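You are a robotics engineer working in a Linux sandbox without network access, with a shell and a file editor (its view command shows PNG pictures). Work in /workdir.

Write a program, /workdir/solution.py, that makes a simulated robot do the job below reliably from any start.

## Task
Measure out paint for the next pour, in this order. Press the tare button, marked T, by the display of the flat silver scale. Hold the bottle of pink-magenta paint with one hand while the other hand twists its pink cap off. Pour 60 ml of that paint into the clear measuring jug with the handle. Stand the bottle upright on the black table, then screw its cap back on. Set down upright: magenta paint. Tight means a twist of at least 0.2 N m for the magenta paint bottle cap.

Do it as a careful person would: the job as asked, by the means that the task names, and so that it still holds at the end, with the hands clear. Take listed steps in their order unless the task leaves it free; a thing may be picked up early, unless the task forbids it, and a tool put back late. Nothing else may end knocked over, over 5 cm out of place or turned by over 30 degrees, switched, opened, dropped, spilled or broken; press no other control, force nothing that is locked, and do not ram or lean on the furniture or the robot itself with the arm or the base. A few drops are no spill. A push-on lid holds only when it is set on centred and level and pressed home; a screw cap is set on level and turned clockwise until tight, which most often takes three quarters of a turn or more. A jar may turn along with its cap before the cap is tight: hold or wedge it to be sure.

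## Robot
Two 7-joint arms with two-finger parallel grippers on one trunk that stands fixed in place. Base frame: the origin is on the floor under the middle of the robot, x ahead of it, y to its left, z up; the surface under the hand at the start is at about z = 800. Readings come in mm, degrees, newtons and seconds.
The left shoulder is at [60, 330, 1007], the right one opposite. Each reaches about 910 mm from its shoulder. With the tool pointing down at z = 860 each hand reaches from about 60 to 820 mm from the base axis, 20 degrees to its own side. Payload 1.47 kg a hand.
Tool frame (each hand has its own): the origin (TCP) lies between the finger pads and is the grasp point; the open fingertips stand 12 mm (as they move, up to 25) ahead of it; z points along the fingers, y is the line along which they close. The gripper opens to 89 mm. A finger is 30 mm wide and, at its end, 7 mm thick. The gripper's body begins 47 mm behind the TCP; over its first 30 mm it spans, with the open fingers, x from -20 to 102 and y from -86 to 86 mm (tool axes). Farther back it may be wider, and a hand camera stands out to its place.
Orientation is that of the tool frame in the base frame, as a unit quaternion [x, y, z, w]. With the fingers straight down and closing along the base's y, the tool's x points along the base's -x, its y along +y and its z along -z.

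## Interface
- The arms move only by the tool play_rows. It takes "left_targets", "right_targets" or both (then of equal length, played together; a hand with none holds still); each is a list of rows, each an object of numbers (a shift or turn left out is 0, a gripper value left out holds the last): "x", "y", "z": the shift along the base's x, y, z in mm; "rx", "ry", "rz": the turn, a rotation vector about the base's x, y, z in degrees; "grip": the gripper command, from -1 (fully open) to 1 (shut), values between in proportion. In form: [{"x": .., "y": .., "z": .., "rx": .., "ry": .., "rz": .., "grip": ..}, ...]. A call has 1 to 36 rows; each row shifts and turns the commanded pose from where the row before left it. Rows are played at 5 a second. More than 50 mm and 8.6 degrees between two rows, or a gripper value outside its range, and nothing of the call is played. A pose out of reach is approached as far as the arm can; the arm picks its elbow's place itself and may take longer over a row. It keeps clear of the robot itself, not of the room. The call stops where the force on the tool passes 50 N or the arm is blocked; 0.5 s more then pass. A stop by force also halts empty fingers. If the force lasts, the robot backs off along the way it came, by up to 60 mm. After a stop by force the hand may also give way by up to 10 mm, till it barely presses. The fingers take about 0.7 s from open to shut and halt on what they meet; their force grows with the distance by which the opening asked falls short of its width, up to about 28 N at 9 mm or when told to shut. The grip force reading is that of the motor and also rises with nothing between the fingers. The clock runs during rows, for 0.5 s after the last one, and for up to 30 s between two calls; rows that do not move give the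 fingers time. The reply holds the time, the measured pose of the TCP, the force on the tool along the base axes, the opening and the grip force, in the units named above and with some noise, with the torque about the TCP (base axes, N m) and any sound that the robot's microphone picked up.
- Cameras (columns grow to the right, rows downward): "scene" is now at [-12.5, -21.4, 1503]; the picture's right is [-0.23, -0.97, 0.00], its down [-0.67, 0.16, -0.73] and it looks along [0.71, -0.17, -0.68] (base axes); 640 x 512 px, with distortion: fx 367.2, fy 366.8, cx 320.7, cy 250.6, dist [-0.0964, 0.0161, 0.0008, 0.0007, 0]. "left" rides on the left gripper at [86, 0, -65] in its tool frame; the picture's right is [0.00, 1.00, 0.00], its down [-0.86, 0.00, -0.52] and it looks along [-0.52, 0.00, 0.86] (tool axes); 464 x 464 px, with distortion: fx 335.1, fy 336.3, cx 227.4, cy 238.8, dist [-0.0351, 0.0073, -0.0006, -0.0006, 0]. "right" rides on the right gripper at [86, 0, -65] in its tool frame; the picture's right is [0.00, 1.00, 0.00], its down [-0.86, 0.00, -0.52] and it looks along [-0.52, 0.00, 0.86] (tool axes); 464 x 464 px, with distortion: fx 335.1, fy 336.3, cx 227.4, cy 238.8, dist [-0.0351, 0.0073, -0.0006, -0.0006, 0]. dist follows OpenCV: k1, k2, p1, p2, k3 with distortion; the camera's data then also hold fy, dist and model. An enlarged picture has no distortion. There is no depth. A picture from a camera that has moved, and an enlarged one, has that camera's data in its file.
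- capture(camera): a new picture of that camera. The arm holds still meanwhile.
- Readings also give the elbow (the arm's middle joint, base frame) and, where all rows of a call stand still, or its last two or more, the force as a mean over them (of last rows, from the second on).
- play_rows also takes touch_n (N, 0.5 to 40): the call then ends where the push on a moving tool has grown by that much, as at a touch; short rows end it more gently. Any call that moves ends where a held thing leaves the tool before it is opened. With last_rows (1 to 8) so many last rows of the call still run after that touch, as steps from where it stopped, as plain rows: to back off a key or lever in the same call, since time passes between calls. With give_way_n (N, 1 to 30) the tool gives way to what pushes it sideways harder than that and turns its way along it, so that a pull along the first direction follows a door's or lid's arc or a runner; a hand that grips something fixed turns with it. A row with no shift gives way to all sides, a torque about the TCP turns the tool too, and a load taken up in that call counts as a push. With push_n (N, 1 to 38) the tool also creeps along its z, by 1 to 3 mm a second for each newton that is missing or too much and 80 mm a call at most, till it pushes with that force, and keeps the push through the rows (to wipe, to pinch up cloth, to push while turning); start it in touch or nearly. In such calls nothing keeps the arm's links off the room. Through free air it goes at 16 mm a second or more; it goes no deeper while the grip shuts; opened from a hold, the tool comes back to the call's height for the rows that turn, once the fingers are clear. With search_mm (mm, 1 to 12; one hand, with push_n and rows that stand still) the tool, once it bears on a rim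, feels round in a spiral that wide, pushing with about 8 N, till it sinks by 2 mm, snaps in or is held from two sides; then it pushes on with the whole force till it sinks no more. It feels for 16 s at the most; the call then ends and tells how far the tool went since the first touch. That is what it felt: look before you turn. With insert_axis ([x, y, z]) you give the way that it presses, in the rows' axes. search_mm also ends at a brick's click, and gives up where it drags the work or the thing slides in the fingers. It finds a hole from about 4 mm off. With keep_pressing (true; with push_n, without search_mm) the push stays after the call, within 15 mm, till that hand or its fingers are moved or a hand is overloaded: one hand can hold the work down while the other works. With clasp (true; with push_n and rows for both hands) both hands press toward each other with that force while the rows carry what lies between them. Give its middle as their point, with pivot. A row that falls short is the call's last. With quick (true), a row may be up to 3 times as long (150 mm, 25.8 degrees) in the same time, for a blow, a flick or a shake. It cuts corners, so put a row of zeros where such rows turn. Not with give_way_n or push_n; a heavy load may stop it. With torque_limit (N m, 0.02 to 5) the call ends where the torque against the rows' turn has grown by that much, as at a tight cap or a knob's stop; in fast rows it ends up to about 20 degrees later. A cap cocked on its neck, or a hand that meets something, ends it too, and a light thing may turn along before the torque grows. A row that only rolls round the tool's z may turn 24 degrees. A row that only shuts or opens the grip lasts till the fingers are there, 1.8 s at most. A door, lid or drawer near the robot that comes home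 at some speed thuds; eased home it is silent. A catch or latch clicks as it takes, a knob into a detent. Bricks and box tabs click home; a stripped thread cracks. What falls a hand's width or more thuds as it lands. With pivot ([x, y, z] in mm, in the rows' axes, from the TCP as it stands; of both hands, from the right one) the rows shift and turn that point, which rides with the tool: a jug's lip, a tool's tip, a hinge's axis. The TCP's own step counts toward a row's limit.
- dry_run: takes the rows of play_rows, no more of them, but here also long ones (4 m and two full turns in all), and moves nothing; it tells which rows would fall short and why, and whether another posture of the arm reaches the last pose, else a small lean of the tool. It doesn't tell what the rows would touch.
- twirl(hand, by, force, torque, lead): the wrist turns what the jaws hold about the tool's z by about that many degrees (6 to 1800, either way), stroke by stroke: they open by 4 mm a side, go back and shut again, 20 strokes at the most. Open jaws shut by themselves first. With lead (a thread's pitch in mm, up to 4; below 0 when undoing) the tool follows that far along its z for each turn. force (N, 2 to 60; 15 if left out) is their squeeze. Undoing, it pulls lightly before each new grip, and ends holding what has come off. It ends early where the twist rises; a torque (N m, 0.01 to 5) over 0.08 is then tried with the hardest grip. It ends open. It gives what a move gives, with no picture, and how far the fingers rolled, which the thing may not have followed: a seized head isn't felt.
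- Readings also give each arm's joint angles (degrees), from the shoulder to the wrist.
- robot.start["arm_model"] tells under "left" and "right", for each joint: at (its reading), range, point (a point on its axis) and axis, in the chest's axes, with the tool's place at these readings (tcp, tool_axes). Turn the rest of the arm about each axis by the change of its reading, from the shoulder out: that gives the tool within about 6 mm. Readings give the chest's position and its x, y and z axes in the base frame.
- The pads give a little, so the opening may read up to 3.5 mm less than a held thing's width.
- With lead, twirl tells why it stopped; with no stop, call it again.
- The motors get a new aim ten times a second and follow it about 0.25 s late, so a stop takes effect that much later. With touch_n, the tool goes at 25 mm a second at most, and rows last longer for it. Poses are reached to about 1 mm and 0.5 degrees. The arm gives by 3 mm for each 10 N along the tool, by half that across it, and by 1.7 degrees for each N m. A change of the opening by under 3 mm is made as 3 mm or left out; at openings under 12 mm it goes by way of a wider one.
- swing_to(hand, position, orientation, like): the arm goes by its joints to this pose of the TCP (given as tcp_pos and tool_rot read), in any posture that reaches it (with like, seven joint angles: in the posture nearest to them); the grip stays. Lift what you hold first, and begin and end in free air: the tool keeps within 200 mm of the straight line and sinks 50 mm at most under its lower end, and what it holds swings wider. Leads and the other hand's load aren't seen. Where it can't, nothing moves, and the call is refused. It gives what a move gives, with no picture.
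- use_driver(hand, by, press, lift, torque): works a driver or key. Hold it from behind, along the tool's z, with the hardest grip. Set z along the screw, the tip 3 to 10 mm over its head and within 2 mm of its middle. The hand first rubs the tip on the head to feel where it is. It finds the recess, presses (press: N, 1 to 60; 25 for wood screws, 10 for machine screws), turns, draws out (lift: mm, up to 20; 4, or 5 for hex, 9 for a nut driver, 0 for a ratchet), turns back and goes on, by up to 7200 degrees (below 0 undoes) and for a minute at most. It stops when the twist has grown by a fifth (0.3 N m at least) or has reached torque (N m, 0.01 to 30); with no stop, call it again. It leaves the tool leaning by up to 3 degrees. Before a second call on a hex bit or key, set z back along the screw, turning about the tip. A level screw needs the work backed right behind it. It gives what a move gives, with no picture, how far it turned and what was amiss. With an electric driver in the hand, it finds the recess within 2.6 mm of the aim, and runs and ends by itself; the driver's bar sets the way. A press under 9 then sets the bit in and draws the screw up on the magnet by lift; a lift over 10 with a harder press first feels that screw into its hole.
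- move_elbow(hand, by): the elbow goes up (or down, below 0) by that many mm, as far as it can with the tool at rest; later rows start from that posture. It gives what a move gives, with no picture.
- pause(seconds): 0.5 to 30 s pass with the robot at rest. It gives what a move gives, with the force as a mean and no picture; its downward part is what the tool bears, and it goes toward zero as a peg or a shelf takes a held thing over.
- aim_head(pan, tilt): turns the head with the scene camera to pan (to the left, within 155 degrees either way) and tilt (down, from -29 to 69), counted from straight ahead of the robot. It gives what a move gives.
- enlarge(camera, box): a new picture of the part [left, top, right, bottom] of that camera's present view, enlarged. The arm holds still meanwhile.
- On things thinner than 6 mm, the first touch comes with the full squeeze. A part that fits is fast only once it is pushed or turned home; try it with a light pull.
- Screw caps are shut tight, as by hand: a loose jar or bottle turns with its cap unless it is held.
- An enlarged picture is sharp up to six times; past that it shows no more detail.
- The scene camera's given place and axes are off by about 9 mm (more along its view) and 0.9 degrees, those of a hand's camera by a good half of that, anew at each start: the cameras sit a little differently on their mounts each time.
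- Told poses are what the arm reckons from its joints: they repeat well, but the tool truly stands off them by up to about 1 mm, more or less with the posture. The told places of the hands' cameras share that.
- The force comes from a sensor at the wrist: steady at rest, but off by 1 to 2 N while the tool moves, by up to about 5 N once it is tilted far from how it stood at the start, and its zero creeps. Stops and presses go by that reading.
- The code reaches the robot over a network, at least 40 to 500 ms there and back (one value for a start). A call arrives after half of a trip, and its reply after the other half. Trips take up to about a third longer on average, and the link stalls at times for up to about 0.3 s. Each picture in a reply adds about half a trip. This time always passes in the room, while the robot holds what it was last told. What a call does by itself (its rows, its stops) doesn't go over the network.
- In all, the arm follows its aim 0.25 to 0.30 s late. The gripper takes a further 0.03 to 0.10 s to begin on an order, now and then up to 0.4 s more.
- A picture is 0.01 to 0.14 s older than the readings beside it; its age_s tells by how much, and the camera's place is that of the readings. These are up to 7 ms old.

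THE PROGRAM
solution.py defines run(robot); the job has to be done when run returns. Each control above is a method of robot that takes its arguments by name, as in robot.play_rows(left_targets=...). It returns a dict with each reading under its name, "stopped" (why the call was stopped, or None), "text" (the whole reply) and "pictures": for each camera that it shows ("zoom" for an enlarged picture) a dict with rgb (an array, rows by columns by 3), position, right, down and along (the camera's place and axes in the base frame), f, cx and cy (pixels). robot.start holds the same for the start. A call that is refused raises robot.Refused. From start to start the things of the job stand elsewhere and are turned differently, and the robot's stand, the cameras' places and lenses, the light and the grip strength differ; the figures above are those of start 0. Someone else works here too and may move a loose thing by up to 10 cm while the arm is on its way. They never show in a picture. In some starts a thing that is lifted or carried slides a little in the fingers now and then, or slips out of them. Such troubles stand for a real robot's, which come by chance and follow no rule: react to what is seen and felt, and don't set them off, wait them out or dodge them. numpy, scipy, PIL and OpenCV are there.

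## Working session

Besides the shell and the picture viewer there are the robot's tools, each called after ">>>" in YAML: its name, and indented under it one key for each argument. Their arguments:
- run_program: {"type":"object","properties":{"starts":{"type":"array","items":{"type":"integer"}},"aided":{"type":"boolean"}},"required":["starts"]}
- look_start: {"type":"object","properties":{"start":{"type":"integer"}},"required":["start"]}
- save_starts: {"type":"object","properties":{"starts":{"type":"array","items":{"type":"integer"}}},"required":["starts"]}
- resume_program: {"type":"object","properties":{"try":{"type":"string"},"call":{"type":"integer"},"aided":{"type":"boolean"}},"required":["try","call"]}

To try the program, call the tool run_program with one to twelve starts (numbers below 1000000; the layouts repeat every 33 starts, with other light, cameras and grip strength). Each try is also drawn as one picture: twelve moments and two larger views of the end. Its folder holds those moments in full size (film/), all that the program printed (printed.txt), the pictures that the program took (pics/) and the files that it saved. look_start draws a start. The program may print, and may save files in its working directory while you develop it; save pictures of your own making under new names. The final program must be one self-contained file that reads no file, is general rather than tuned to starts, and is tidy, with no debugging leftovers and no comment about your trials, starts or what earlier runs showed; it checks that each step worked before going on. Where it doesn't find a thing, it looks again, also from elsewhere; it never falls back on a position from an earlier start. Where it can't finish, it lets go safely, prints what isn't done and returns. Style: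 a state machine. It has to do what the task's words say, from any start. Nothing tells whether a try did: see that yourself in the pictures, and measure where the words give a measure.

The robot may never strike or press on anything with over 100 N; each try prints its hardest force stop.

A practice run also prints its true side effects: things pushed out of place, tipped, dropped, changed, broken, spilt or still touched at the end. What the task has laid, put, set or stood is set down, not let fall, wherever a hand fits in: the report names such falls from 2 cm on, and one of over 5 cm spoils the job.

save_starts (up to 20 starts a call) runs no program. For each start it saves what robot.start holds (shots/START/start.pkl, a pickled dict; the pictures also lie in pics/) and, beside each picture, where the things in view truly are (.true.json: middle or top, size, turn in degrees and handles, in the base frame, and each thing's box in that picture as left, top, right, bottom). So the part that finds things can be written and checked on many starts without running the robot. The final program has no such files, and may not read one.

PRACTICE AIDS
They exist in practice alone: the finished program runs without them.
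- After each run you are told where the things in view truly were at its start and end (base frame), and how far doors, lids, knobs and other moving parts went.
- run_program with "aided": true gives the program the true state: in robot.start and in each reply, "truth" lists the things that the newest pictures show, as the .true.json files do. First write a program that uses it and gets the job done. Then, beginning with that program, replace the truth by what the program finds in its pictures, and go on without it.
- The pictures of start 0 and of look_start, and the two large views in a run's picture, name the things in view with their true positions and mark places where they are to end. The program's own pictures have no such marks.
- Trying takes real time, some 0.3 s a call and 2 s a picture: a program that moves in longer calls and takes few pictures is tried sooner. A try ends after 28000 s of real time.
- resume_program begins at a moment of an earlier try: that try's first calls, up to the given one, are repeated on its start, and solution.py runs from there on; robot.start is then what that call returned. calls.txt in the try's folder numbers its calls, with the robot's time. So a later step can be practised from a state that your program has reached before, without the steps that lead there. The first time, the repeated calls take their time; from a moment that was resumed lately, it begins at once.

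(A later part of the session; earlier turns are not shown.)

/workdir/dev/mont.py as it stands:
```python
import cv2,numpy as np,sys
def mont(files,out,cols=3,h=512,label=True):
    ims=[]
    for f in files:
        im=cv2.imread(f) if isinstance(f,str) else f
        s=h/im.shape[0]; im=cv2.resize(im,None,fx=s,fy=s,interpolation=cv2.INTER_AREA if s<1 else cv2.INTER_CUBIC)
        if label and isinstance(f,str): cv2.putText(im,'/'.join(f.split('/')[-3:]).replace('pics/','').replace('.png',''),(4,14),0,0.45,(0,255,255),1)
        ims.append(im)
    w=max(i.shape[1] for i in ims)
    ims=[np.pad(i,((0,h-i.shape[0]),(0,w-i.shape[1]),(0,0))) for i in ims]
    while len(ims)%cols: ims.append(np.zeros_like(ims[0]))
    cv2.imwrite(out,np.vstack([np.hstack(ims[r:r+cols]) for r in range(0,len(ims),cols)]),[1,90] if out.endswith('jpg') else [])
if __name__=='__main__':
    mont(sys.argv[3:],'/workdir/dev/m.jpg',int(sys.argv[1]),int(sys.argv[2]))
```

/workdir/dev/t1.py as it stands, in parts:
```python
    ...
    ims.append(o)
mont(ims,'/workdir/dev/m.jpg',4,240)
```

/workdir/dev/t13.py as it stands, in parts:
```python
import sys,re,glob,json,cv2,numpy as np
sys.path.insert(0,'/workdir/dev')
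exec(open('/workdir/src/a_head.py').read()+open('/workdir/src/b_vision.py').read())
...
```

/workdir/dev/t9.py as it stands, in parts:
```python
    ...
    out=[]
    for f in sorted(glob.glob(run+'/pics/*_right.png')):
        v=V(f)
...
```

>>> run_program:
  starts: [100,101,102,103,104,105,106,107,108,109,110]

```text
start 100: the program ran to its end; ended at 471 s after 272 calls; force stops 0; side effects: none; picture: runs/032_start100/film.png
truly, at the start (base frame, mm): scale tare button middle [394.0, -485.0, 819.0], slid to -0.0 (shut 0.0, open 2.0); magenta paint bottle middle [305.0, 21.0, 867.0], turned 167.0 degrees; measuring jug middle [498.0, -445.0, 890.0], turned -90.0 degrees; painting table middle [700.0, 400.0, 400.0], turned -90.0 degrees; magenta paint bottle cap middle [305.0, 21.0, 931.0], turned 167.0 degrees; aqua stirring stick middle [541.0, 62.0, 853.0], turned -107.0 degrees; aqua paint cup middle [545.0, 73.0, 840.0], turned -90.0 degrees; blue stirring stick middle [629.0, 117.0, 856.0], turned -35.0 degrees; blue paint cup middle [612.0, 124.0, 840.0], turned -90.0 degrees; painting spatula middle [581.0, 222.0, 810.0], turned -169.0 degrees; teal stirring stick middle [695.0, 73.0, 853.0], turned -77.0 degrees
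truly, at the end (base frame, mm): scale tare button middle [394.0, -485.0, 819.0], slid to -0.0 (shut 0.0, open 2.0); magenta paint bottle middle [371.0, 26.0, 867.0], turned 173.0 degrees; measuring jug middle [498.0, -445.0, 890.0], turned -90.0 degrees; painting table middle [700.0, 400.0, 400.0], turned -90.0 degrees; magenta paint bottle cap middle [371.0, 26.0, 931.0], turned -99.0 degrees; aqua paint cup middle [545.0, 73.0, 840.0], turned -90.0 degrees; blue stirring stick middle [629.0, 117.0, 856.0], turned -35.0 degrees; blue paint cup middle [612.0, 124.0, 840.0], turned -90.0 degrees; painting spatula middle [581.0, 222.0, 810.0], turned -169.0 degrees; teal stirring stick middle [695.0, 73.0, 853.0], turned -77.0 degrees; teal paint cup middle [693.0, 84.0, 840.0], turned -90.0 degrees; plastic paint spreader middle [670.0, -130.0, 804.0], turned -20.0 degrees
truly, parts that move: scale tare button slides from 0 (shut) to 2 (open) mm: -0 at the start, -0 to 1.6 on the way, -0 at the end
fetch bottle: the bottle slipped from the fingers
The scale shows 60 g of paint.
The job is done.

start 101: the program ran to its end; ended at 410 s after 287 calls; force stops 0; side effects: none; picture: runs/032_start101/film.png
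truly, at the start (base frame, mm): scale tare button middle [444.0, -535.0, 819.0], slid to -0.0 (shut 0.0, open 2.0); magenta paint bottle middle [499.0, -52.0, 867.0], turned 0.0 degrees; measuring jug middle [548.0, -495.0, 890.0], turned -90.0 degrees; painting table middle [750.0, 350.0, 400.0], turned -90.0 degrees; magenta paint bottle cap middle [499.0, -52.0, 931.0], turned 0.0 degrees; aqua stirring stick middle [591.0, 12.0, 853.0], turned -107.0 degrees; aqua paint cup middle [595.0, 23.0, 840.0], turned -90.0 degrees
truly, at the end (base frame, mm): scale tare button middle [444.0, -535.0, 819.0], slid to -0.0 (shut 0.0, open 2.0); magenta paint bottle middle [419.0, -24.0, 867.0], turned -5.0 degrees; measuring jug middle [521.0, -480.0, 890.0], turned -91.0 degrees; painting table middle [750.0, 350.0, 400.0], turned -90.0 degrees; magenta paint bottle cap middle [419.0, -24.0, 931.0], turned 96.0 degrees; aqua paint cup middle [595.0, 23.0, 840.0], turned -90.0 degrees; blue stirring stick middle [679.0, 67.0, 856.0], turned -35.0 degrees; blue paint cup middle [662.0, 74.0, 840.0], turned -90.0 degrees; painting spatula middle [631.0, 172.0, 810.0], turned -169.0 degrees; teal stirring stick middle [745.0, 23.0, 853.0], turned -77.0 degrees; teal paint cup middle [743.0, 34.0, 840.0], turned -90.0 degrees; plastic paint spreader middle [720.0, -180.0, 804.0], turned -20.0 degrees
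truly, parts that move: scale tare button slides from 0 (shut) to 2 (open) mm: -0 at the start, -0 to 1.5 on the way, -0 at the end
fetch bottle: the bottle slipped from the fingers
The scale shows 59 g of paint.
The job is done.

start 102: the program ran to its end; ended at 473 s after 247 calls; force stops 0; side effects: none; picture: runs/032_start102/film.png
truly, at the start (base frame, mm): scale tare button middle [394.0, -485.0, 819.0], slid to -0.0 (shut 0.0, open 2.0); magenta paint bottle middle [386.0, -290.0, 867.0], turned -61.0 degrees; measuring jug middle [498.0, -445.0, 890.0], turned -90.0 degrees; painting table middle [700.0, 400.0, 400.0], turned -90.0 degrees; magenta paint bottle cap middle [386.0, -290.0, 931.0], turned -61.0 degrees; aqua stirring stick middle [541.0, 62.0, 853.0], turned -107.0 degrees; aqua paint cup middle [545.0, 73.0, 840.0], turned -90.0 degrees
truly, at the end (base frame, mm): scale tare button middle [394.0, -485.0, 819.0], slid to -0.0 (shut 0.0, open 2.0); magenta paint bottle middle [367.0, 26.0, 867.0], turned -65.0 degrees; measuring jug middle [498.0, -445.0, 890.0], turned -90.0 degrees; painting table middle [700.0, 400.0, 400.0], turned -90.0 degrees; magenta paint bottle cap middle [367.0, 26.0, 931.0], turned 35.0 degrees; aqua paint cup middle [545.0, 73.0, 840.0], turned -90.0 degrees; blue stirring stick middle [629.0, 117.0, 856.0], turned -35.0 degrees; blue paint cup middle [612.0, 124.0, 840.0], turned -90.0 degrees; painting spatula middle [581.0, 222.0, 810.0], turned -169.0 degrees; teal stirring stick middle [695.0, 73.0, 853.0], turned -77.0 degrees; teal paint cup middle [693.0, 84.0, 840.0], turned -90.0 degrees; plastic paint spreader middle [670.0, -130.0, 804.0], turned -20.0 degrees
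truly, parts that move: scale tare button slides from 0 (shut) to 2 (open) mm: -0 at the start, -0 to 1 on the way, -0 at the end
The scale shows 58 g of paint.
The job is done.

start 103: the program ran to its end; ended at 383 s after 275 calls; force stops 0; side effects: none; picture: runs/032_start103/film.png
truly, at the start (base frame, mm): scale tare button middle [394.0, -485.0, 819.0], slid to -0.0 (shut 0.0, open 2.0); magenta paint bottle middle [314.0, -178.0, 867.0], turned -92.0 degrees; measuring jug middle [498.0, -445.0, 890.0], turned -90.0 degrees; painting table middle [700.0, 400.0, 400.0], turned -90.0 degrees; magenta paint bottle cap middle [314.0, -178.0, 931.0], turned -92.0 degrees; aqua stirring stick middle [541.0, 62.0, 853.0], turned -107.0 degrees; aqua paint cup middle [545.0, 73.0, 840.0], turned -90.0 degrees; scale middle [480.0, -430.0, 809.0], turned -90.0 degrees
truly, at the end (base frame, mm): scale tare button middle [394.0, -485.0, 819.0], slid to -0.0 (shut 0.0, open 2.0); magenta paint bottle middle [369.0, 28.0, 867.0], turned -95.0 degrees; measuring jug middle [498.0, -445.0, 890.0], turned -90.0 degrees; painting table middle [700.0, 400.0, 400.0], turned -90.0 degrees; magenta paint bottle cap middle [369.0, 28.0, 931.0], turned 5.0 degrees; aqua stirring stick middle [541.0, 62.0, 853.0], turned -107.0 degrees; aqua paint cup middle [545.0, 73.0, 840.0], turned -90.0 degrees; blue stirring stick middle [629.0, 117.0, 856.0], turned -35.0 degrees; blue paint cup middle [612.0, 124.0, 840.0], turned -90.0 degrees; painting spatula middle [581.0, 222.0, 810.0], turned -169.0 degrees; teal stirring stick middle [695.0, 73.0, 853.0], turned -77.0 degrees; teal paint cup middle [693.0, 84.0, 840.0], turned -90.0 degrees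; plastic paint spreader middle [670.0, -130.0, 804.0], turned -20.0 degrees
truly, parts that move: scale tare button slides from 0 (shut) to 2 (open) mm: -0 at the start, -0 to 1.6 on the way, -0 at the end
The scale shows 60 g of paint.
The job is done.

start 104: the program ran to its end; ended at 412 s after 259 calls; force stops 0; side effects: none; picture: runs/032_start104/film.png
truly, at the start (base frame, mm): scale tare button middle [444.0, -485.0, 819.0], slid to -0.0 (shut 0.0, open 2.0); magenta paint bottle middle [371.0, -230.0, 867.0], turned -82.0 degrees; measuring jug middle [548.0, -445.0, 890.0], turned -90.0 degrees; painting table middle [750.0, 400.0, 400.0], turned -90.0 degrees; magenta paint bottle cap middle [371.0, -230.0, 931.0], turned -82.0 degrees
truly, at the end (base frame, mm): scale tare button middle [444.0, -485.0, 819.0], slid to -0.0 (shut 0.0, open 2.0); magenta paint bottle middle [422.0, 20.0, 867.0], turned -95.0 degrees; measuring jug middle [548.0, -445.0, 890.0], turned -90.0 degrees; painting table middle [750.0, 400.0, 400.0], turned -90.0 degrees; magenta paint bottle cap middle [422.0, 20.0, 931.0], turned 3.0 degrees; aqua stirring stick middle [591.0, 62.0, 853.0], turned -107.0 degrees; aqua paint cup middle [595.0, 73.0, 840.0], turned -90.0 degrees; blue stirring stick middle [679.0, 117.0, 856.0], turned -35.0 degrees; blue paint cup middle [662.0, 124.0, 840.0], turned -90.0 degrees; painting spatula middle [631.0, 222.0, 810.0], turned -169.0 degrees; teal stirring stick middle [745.0, 73.0, 853.0], turned -77.0 degrees; teal paint cup middle [743.0, 84.0, 840.0], turned -90.0 degrees; plastic paint spreader middle [720.0, -130.0, 804.0], turned -20.0 degrees
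truly, parts that move: scale tare button slides from 0 (shut) to 2 (open) mm: -0 at the start, -0 to 1 on the way, -0 at the end
The scale shows 60 g of paint.
The job is done.

start 105: the program ran to its end; ended at 417 s after 274 calls; force stops 0; side effects: none; picture: runs/032_start105/film.png
truly, at the start (base frame, mm): scale tare button middle [394.0, -435.0, 819.0], slid to -0.0 (shut 0.0, open 2.0); magenta paint bottle middle [467.0, -225.0, 867.0], turned -143.0 degrees; measuring jug middle [498.0, -395.0, 890.0], turned -90.0 degrees; painting table middle [700.0, 450.0, 400.0], turned -90.0 degrees; magenta paint bottle cap middle [467.0, -225.0, 931.0], turned -143.0 degrees; aqua stirring stick middle [541.0, 112.0, 853.0], turned -107.0 degrees; aqua paint cup middle [545.0, 123.0, 840.0], turned -90.0 degrees
truly, at the end (base frame, mm): scale tare button middle [394.0, -435.0, 819.0], slid to -0.0 (shut 0.0, open 2.0); magenta paint bottle middle [371.0, 77.0, 867.0], turned -156.0 degrees; measuring jug middle [498.0, -395.0, 890.0], turned -90.0 degrees; painting table middle [700.0, 450.0, 400.0], turned -90.0 degrees; magenta paint bottle cap middle [371.0, 77.0, 931.0], turned -45.0 degrees; aqua paint cup middle [545.0, 123.0, 840.0], turned -90.0 degrees; blue stirring stick middle [629.0, 167.0, 856.0], turned -35.0 degrees; blue paint cup middle [612.0, 174.0, 840.0], turned -90.0 degrees; painting spatula middle [581.0, 272.0, 810.0], turned -169.0 degrees; teal stirring stick middle [695.0, 123.0, 853.0], turned -77.0 degrees; teal paint cup middle [693.0, 134.0, 840.0], turned -90.0 degrees
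truly, parts that move: scale tare button slides from 0 (shut) to 2 (open) mm: -0 at the start, -0 to 1.7 on the way, -0 at the end; torch gas knob turns from 0 (shut) to 90 (open) degrees: 0 at the start, 0 to 0 on the way, 0 at the end; torch igniter slides from 0 (shut) to 5 (open) mm: -0 at the start, -0 to -0 on the way, -0 at the end
The scale shows 62 g of paint.
The job is done.

start 106: the program ran to its end; ended at 474 s after 250 calls; force stops 0; side effects: none; picture: runs/032_start106/film.png
truly, at the start (base frame, mm): scale tare button middle [444.0, -485.0, 819.0], slid to -0.0 (shut 0.0, open 2.0); magenta paint bottle middle [558.0, -146.0, 867.0], turned -96.0 degrees; measuring jug middle [548.0, -445.0, 890.0], turned -90.0 degrees; painting table middle [750.0, 400.0, 400.0], turned -90.0 degrees
truly, at the end (base frame, mm): scale tare button middle [444.0, -485.0, 819.0], slid to -0.0 (shut 0.0, open 2.0); magenta paint bottle middle [419.0, 26.0, 867.0], turned -95.0 degrees; measuring jug middle [548.0, -445.0, 890.0], turned -90.0 degrees; painting table middle [750.0, 400.0, 400.0], turned -90.0 degrees; magenta paint bottle cap middle [419.0, 26.0, 931.0], turned 4.0 degrees; aqua paint cup middle [595.0, 73.0, 840.0], turned -90.0 degrees; blue stirring stick middle [679.0, 117.0, 856.0], turned -35.0 degrees; blue paint cup middle [662.0, 124.0, 840.0], turned -90.0 degrees; painting spatula middle [631.0, 222.0, 810.0], turned -169.0 degrees; teal stirring stick middle [745.0, 73.0, 853.0], turned -77.0 degrees; teal paint cup middle [743.0, 84.0, 840.0], turned -90.0 degrees; plastic paint spreader middle [720.0, -130.0, 804.0], turned -20.0 degrees
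truly, parts that move: scale tare button slides from 0 (shut) to 2 (open) mm: -0 at the start, -0 to 1.1 on the way, -0 at the end; torch gas knob turns from 0 (shut) to 90 (open) degrees: 0 at the start, 0 to 0 on the way, 0 at the end; torch igniter slides from 0 (shut) to 5 (open) mm: -0 at the start, -0 to -0 on the way, -0 at the end
The scale shows 60 g of paint.
The job is done.

start 107: the program ran to its end; ended at 389 s after 267 calls; force stops 0; side effects: none; picture: runs/032_start107/film.png
truly, at the start (base frame, mm): scale tare button middle [394.0, -485.0, 819.0], slid to -0.0 (shut 0.0, open 2.0); magenta paint bottle middle [269.0, -149.0, 867.0], turned -75.0 degrees; measuring jug middle [498.0, -445.0, 890.0], turned -90.0 degrees; painting table middle [700.0, 400.0, 400.0], turned -90.0 degrees; magenta paint bottle cap middle [269.0, -149.0, 931.0], turned -75.0 degrees; aqua stirring stick middle [541.0, 62.0, 853.0], turned -107.0 degrees; aqua paint cup middle [545.0, 73.0, 840.0], turned -90.0 degrees; scale middle [480.0, -430.0, 809.0], turned -90.0 degrees
truly, at the end (base frame, mm): scale tare button middle [394.0, -485.0, 819.0], slid to -0.0 (shut 0.0, open 2.0); magenta paint bottle middle [369.0, 26.0, 867.0], turned -74.0 degrees; measuring jug middle [498.0, -445.0, 890.0], turned -90.0 degrees; painting table middle [700.0, 400.0, 400.0], turned -90.0 degrees; magenta paint bottle cap middle [369.0, 26.0, 931.0], turned 24.0 degrees; aqua stirring stick middle [541.0, 62.0, 853.0], turned -107.0 degrees; aqua paint cup middle [545.0, 73.0, 840.0], turned -90.0 degrees; blue stirring stick middle [629.0, 117.0, 856.0], turned -35.0 degrees; blue paint cup middle [612.0, 124.0, 840.0], turned -90.0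 degrees; painting spatula middle [581.0, 222.0, 810.0], turned -169.0 degrees; teal stirring stick middle [695.0, 73.0, 853.0], turned -77.0 degrees; teal paint cup middle [693.0, 84.0, 840.0], turned -90.0 degrees; plastic paint spreader middle [670.0, -130.0, 804.0], turned -20.0 degrees
truly, parts that move: scale tare button slides from 0 (shut) to 2 (open) mm: -0 at the start, -0 to 1.1 on the way, -0 at the end
The scale shows 59 g of paint.
The job is done.

start 108: the program ran to its end; ended at 375 s after 277 calls; force stops 0; side effects: none; picture: runs/032_start108/film.png
truly, at the start (base frame, mm): scale tare button middle [394.0, -485.0, 819.0], slid to -0.0 (shut 0.0, open 2.0); magenta paint bottle middle [551.0, -68.0, 867.0], turned 18.0 degrees; measuring jug middle [498.0, -445.0, 890.0], turned -90.0 degrees; painting table middle [700.0, 400.0, 400.0], turned -90.0 degrees; magenta paint bottle cap middle [551.0, -68.0, 931.0], turned 18.0 degrees; aqua stirring stick middle [541.0, 62.0, 853.0], turned -107.0 degrees; aqua paint cup middle [545.0, 73.0, 840.0], turned -90.0 degrees; blue stirring stick middle [629.0, 117.0, 856.0], turned -35.0 degrees; blue paint cup middle [612.0, 124.0, 840.0], turned -90.0 degrees; painting spatula middle [581.0, 222.0, 810.0], turned -169.0 degrees; teal stirring stick middle [695.0, 73.0, 853.0], turned -77.0 degrees
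truly, at the end (base frame, mm): scale tare button middle [394.0, -485.0, 819.0], slid to -0.0 (shut 0.0, open 2.0); magenta paint bottle middle [366.0, 25.0, 867.0], turned 22.0 degrees; measuring jug middle [498.0, -445.0, 890.0], turned -90.0 degrees; painting table middle [700.0, 400.0, 400.0], turned -90.0 degrees; magenta paint bottle cap middle [366.0, 25.0, 931.0], turned 119.0 degrees; aqua stirring stick middle [541.0, 62.0, 853.0], turned -107.0 degrees; aqua paint cup middle [545.0, 73.0, 840.0], turned -90.0 degrees; blue stirring stick middle [629.0, 117.0, 856.0], turned -35.0 degrees; blue paint cup middle [612.0, 124.0, 840.0], turned -90.0 degrees; painting spatula middle [581.0, 222.0, 810.0], turned -169.0 degrees; teal stirring stick middle [695.0, 73.0, 853.0], turned -77.0 degrees; teal paint cup middle [693.0, 84.0, 840.0], turned -90.0 degrees; plastic paint spreader middle [670.0, -130.0, 804.0], turned -20.0 degrees
truly, parts that move: scale tare button slides from 0 (shut) to 2 (open) mm: -0 at the start, -0 to 1.5 on the way, -0 at the end; torch gas knob turns from 0 (shut) to 90 (open) degrees: 0 at the start, 0 to 0 on the way, 0 at the end; torch igniter slides from 0 (shut) to 5 (open) mm: -0 at the start, -0 to -0 on the way, -0 at the end
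The scale shows 61 g of paint.
The job is done.

start 109: the program ran to its end; ended at 386 s after 258 calls; force stops 0; side effects: none; picture: runs/032_start109/film.png
truly, at the start (base frame, mm): scale tare button middle [444.0, -535.0, 819.0], slid to -0.0 (shut 0.0, open 2.0); magenta paint bottle middle [446.0, -316.0, 867.0], turned -180.0 degrees; measuring jug middle [548.0, -495.0, 890.0], turned -90.0 degrees; painting table middle [750.0, 350.0, 400.0], turned -90.0 degrees; magenta paint bottle cap middle [446.0, -316.0, 931.0], turned -180.0 degrees; aqua stirring stick middle [591.0, 12.0, 853.0], turned -107.0 degrees; aqua paint cup middle [595.0, 23.0, 840.0], turned -90.0 degrees
truly, at the end (base frame, mm): scale tare button middle [444.0, -535.0, 819.0], slid to -0.0 (shut 0.0, open 2.0); magenta paint bottle middle [418.0, -20.0, 867.0], turned 174.0 degrees; measuring jug middle [548.0, -495.0, 890.0], turned -90.0 degrees; painting table middle [750.0, 350.0, 400.0], turned -90.0 degrees; magenta paint bottle cap middle [418.0, -20.0, 931.0], turned -89.0 degrees; aqua stirring stick middle [591.0, 12.0, 853.0], turned -107.0 degrees; aqua paint cup middle [595.0, 23.0, 840.0], turned -90.0 degrees; blue stirring stick middle [679.0, 67.0, 856.0], turned -35.0 degrees; blue paint cup middle [662.0, 74.0, 840.0], turned -90.0 degrees; painting spatula middle [631.0, 172.0, 810.0], turned -169.0 degrees; teal stirring stick middle [745.0, 23.0, 853.0], turned -77.0 degrees; teal paint cup middle [743.0, 34.0, 840.0], turned -90.0 degrees; plastic paint spreader middle [720.0, -180.0, 804.0], turned -20.0 degrees
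truly, parts that move: scale tare button slides from 0 (shut) to 2 (open) mm: -0 at the start, -0 to 2 on the way, -0 at the end; torch gas knob turns from 0 (shut) to 90 (open) degrees: 0 at the start, 0 to 0 on the way, 0 at the end
The scale shows 58 g of paint.
The job is done.

start 110: the program ran to its end; ended at 407 s after 269 calls; force stops 0; side effects: none; picture: runs/032_start110/film.png
truly, at the start (base frame, mm): scale tare button middle [444.0, -435.0, 819.0], slid to -0.0 (shut 0.0, open 2.0); magenta paint bottle middle [313.0, 43.0, 867.0], turned -120.0 degrees; measuring jug middle [548.0, -395.0, 890.0], turned -90.0 degrees; painting table middle [750.0, 450.0, 400.0], turned -90.0 degrees; magenta paint bottle cap middle [313.0, 43.0, 931.0], turned -120.0 degrees; aqua stirring stick middle [591.0, 112.0, 853.0], turned -107.0 degrees
truly, at the end (base frame, mm): scale tare button middle [444.0, -435.0, 819.0], slid to -0.0 (shut 0.0, open 2.0); magenta paint bottle middle [420.0, 76.0, 867.0], turned -125.0 degrees; measuring jug middle [548.0, -395.0, 890.0], turned -90.0 degrees; painting table middle [750.0, 450.0, 400.0], turned -90.0 degrees; magenta paint bottle cap middle [420.0, 76.0, 931.0], turned -12.0 degrees; aqua paint cup middle [595.0, 123.0, 840.0], turned -90.0 degrees; blue stirring stick middle [679.0, 167.0, 856.0], turned -35.0 degrees; blue paint cup middle [662.0, 174.0, 840.0], turned -90.0 degrees; painting spatula middle [631.0, 272.0, 810.0], turned -169.0 degrees; teal stirring stick middle [745.0, 123.0, 853.0], turned -77.0 degrees; teal paint cup middle [743.0, 134.0, 840.0], turned -90.0 degrees; plastic paint spreader middle [720.0, -80.0, 804.0], turned -20.0 degrees
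truly, parts that move: scale tare button slides from 0 (shut) to 2 (open) mm: -0 at the start, -0 to 1.1 on the way, -0 at the end
The scale shows 60 g of paint.
The job is done.
```

```bash
cd /workdir; cat > dev/ends.py <<'E'
import sys,glob,cv2,numpy as np,json,re
sys.path.insert(0,'/workdir/dev'); from mont import mont
ims=[]
for d in sorted(glob.glob(f'/workdir/runs/{sys.argv[1]}_*')):
    end=cv2.imread(sorted(glob.glob(d+'/film/*.png'))[-1]); z=cv2.imread(sorted(glob.glob(d+'/pics/*zoom*.png'))[-1])
    r=cv2.imread(sorted(glob.glob(d+'/pics/*_right.png'))[-2])
    h,w=end.shape[:2]; end=cv2.resize(end[int(h*.22):int(h*.82),int(w*.15):int(w*.9)],(480,308))
    side=np.vstack([cv2.resize(z,(170,136)),cv2.resize(r,(170,172))])
    im=np.hstack([end,side]); cv2.putText(im,d[-3:],(4,20),0,0.7,(0,255,255),2); ims.append(im)
mont(ims,'/workdir/dev/m.jpg',3,308)
E
python3 dev/ends.py 032; tail -14 runs/032_start100/calls.txt | cut -c1-220; for d in runs/032_*; do echo -n "$d "; grep -c twirl $d/calls.txt; done
```

```text
259 440.4 s twirl
260 441.4 s play_rows
261 442.5 s play_rows
262 455.2 s twirl
263 456.3 s play_rows
264 458.5 s play_rows
265 458.8 s capture
266 460.8 s play_rows
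267 463.0 s swing_to
268 464.5 s play_rows
269 466.3 s play_rows
270 468.2 s play_rows
271 468.5 s capture
272 470.6 s play_rows
runs/032_start100 3
runs/032_start101 3
runs/032_start102 3
runs/032_start103 3
runs/032_start104 3
runs/032_start105 3
runs/032_start106 3
runs/032_start107 3
runs/032_start108 3
runs/032_start109 3
runs/032_start110 3
```

View /workdir/dev/m.jpg

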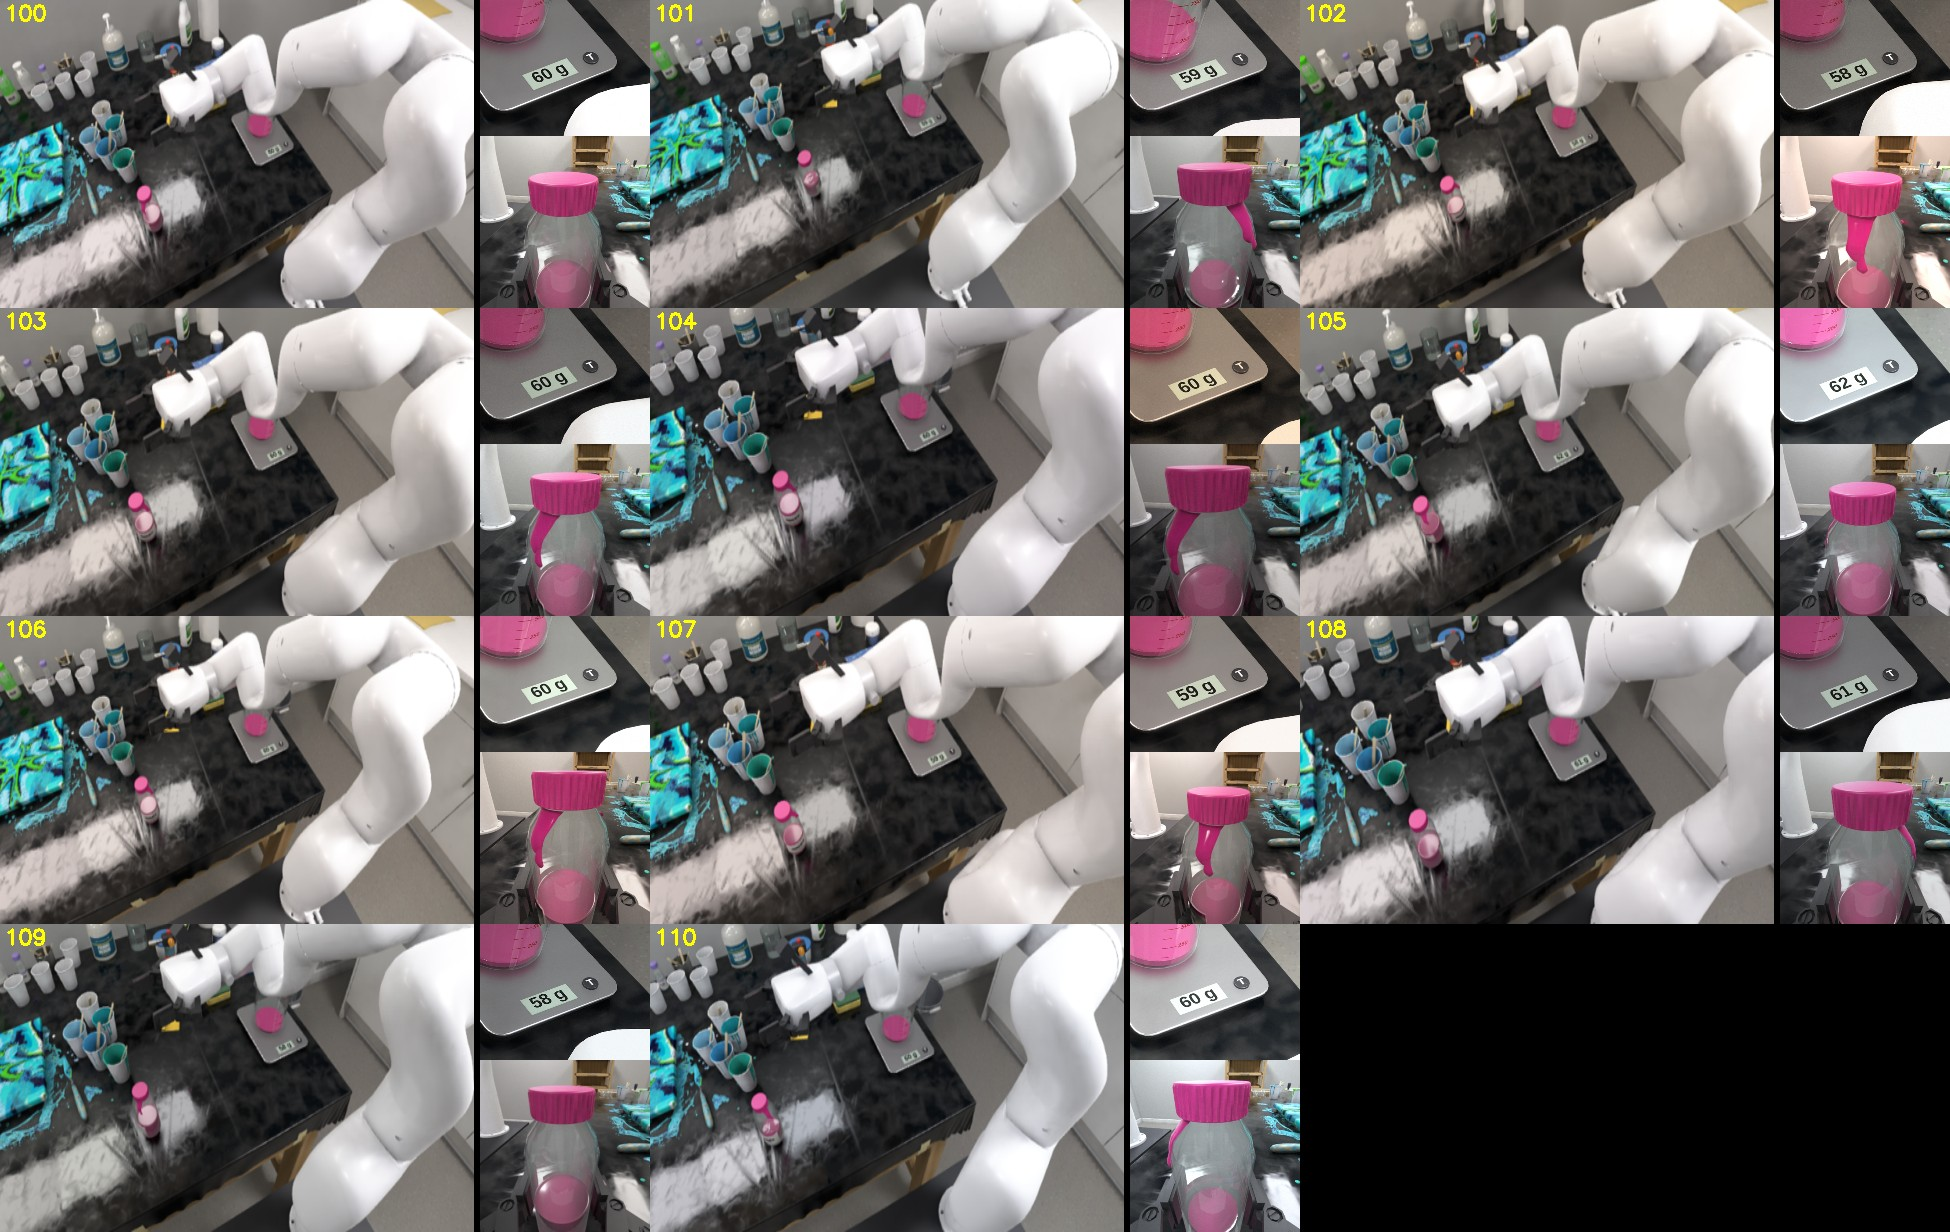

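```bash
cd /workdir; sed -n 1,75p runs/032_start101/calls.txt | awk '{printf "%s:%s:%s  ",$1,$2,$4}'; echo; ls runs/032_start101/pics | grep png | head -24 | tr '\n' ' '; python3 dev/mont.py 4 400 $(ls runs/032_start101/pics/*.png | sed -n 4,19p)
```

```text
1:1.3:swing_to  2:3.6:swing_to  3:4.8:aim_head  4:4.9:capture  5:5.8:enlarge  6:8.1:play_rows  7:9.3:play_rows  8:11.0:play_rows  9:11.1:capture  10:12.3:play_rows  11:12.4:capture  12:14.5:play_rows  13:14.6:capture  14:16.1:play_rows  15:17.9:play_rows  16:26.5:play_rows  17:32.3:play_rows  18:33.1:play_rows  19:37.2:play_rows  20:38.0:play_rows  21:39.6:play_rows  22:41.0:play_rows  23:42.2:play_rows  24:43.5:swing_to  25:43.5:enlarge  26:47.3:pause  27:47.3:enlarge  28:49.4:pause  29:49.5:enlarge  30:51.6:pause  31:51.6:enlarge  32:52.7:aim_head  33:52.8:capture  34:57.0:play_rows  35:59.0:play_rows  36:60.7:play_rows  37:60.8:capture  38:62.4:play_rows  39:62.5:capture  40:63.8:play_rows  41:63.9:capture  42:64.8:play_rows  43:65.6:play_rows  44:68.2:play_rows  45:68.2:capture  46:71.3:play_rows  47:72.1:play_rows  48:72.9:play_rows  49:74.8:play_rows  50:76.0:play_rows  51:77.4:play_rows  52:78.4:play_rows  53:79.6:play_rows  54:80.8:play_rows  55:82.9:play_rows  56:83.0:capture  57:84.6:play_rows  58:84.7:capture  59:85.9:play_rows  60:86.0:capture  61:86.8:play_rows  62:87.6:play_rows  63:90.2:play_rows  64:90.3:capture  65:93.4:play_rows  66:94.2:play_rows  67:95.6:play_rows  68:96.8:play_rows  69:98.1:play_rows  70:99.7:play_rows  71:101.9:play_rows  72:102.7:play_rows  73:103.5:play_rows  74:104.3:play_rows  75:105.2:play_rows  
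000_left.png 000_right.png 000_scene.png 004_scene.png 005_zoom.png 010_right.png 012_right.png 014_right.png 031_zoom.png 033_zoom.png 036_zoom.png 038_zoom.png 040_scene.png 045_right.png 047_right.png 049_right.png 054_right.png 068_right.png 070_right.png 072_right.png 077_right.png 099_right.png 106_right.png 111_right.png 
```

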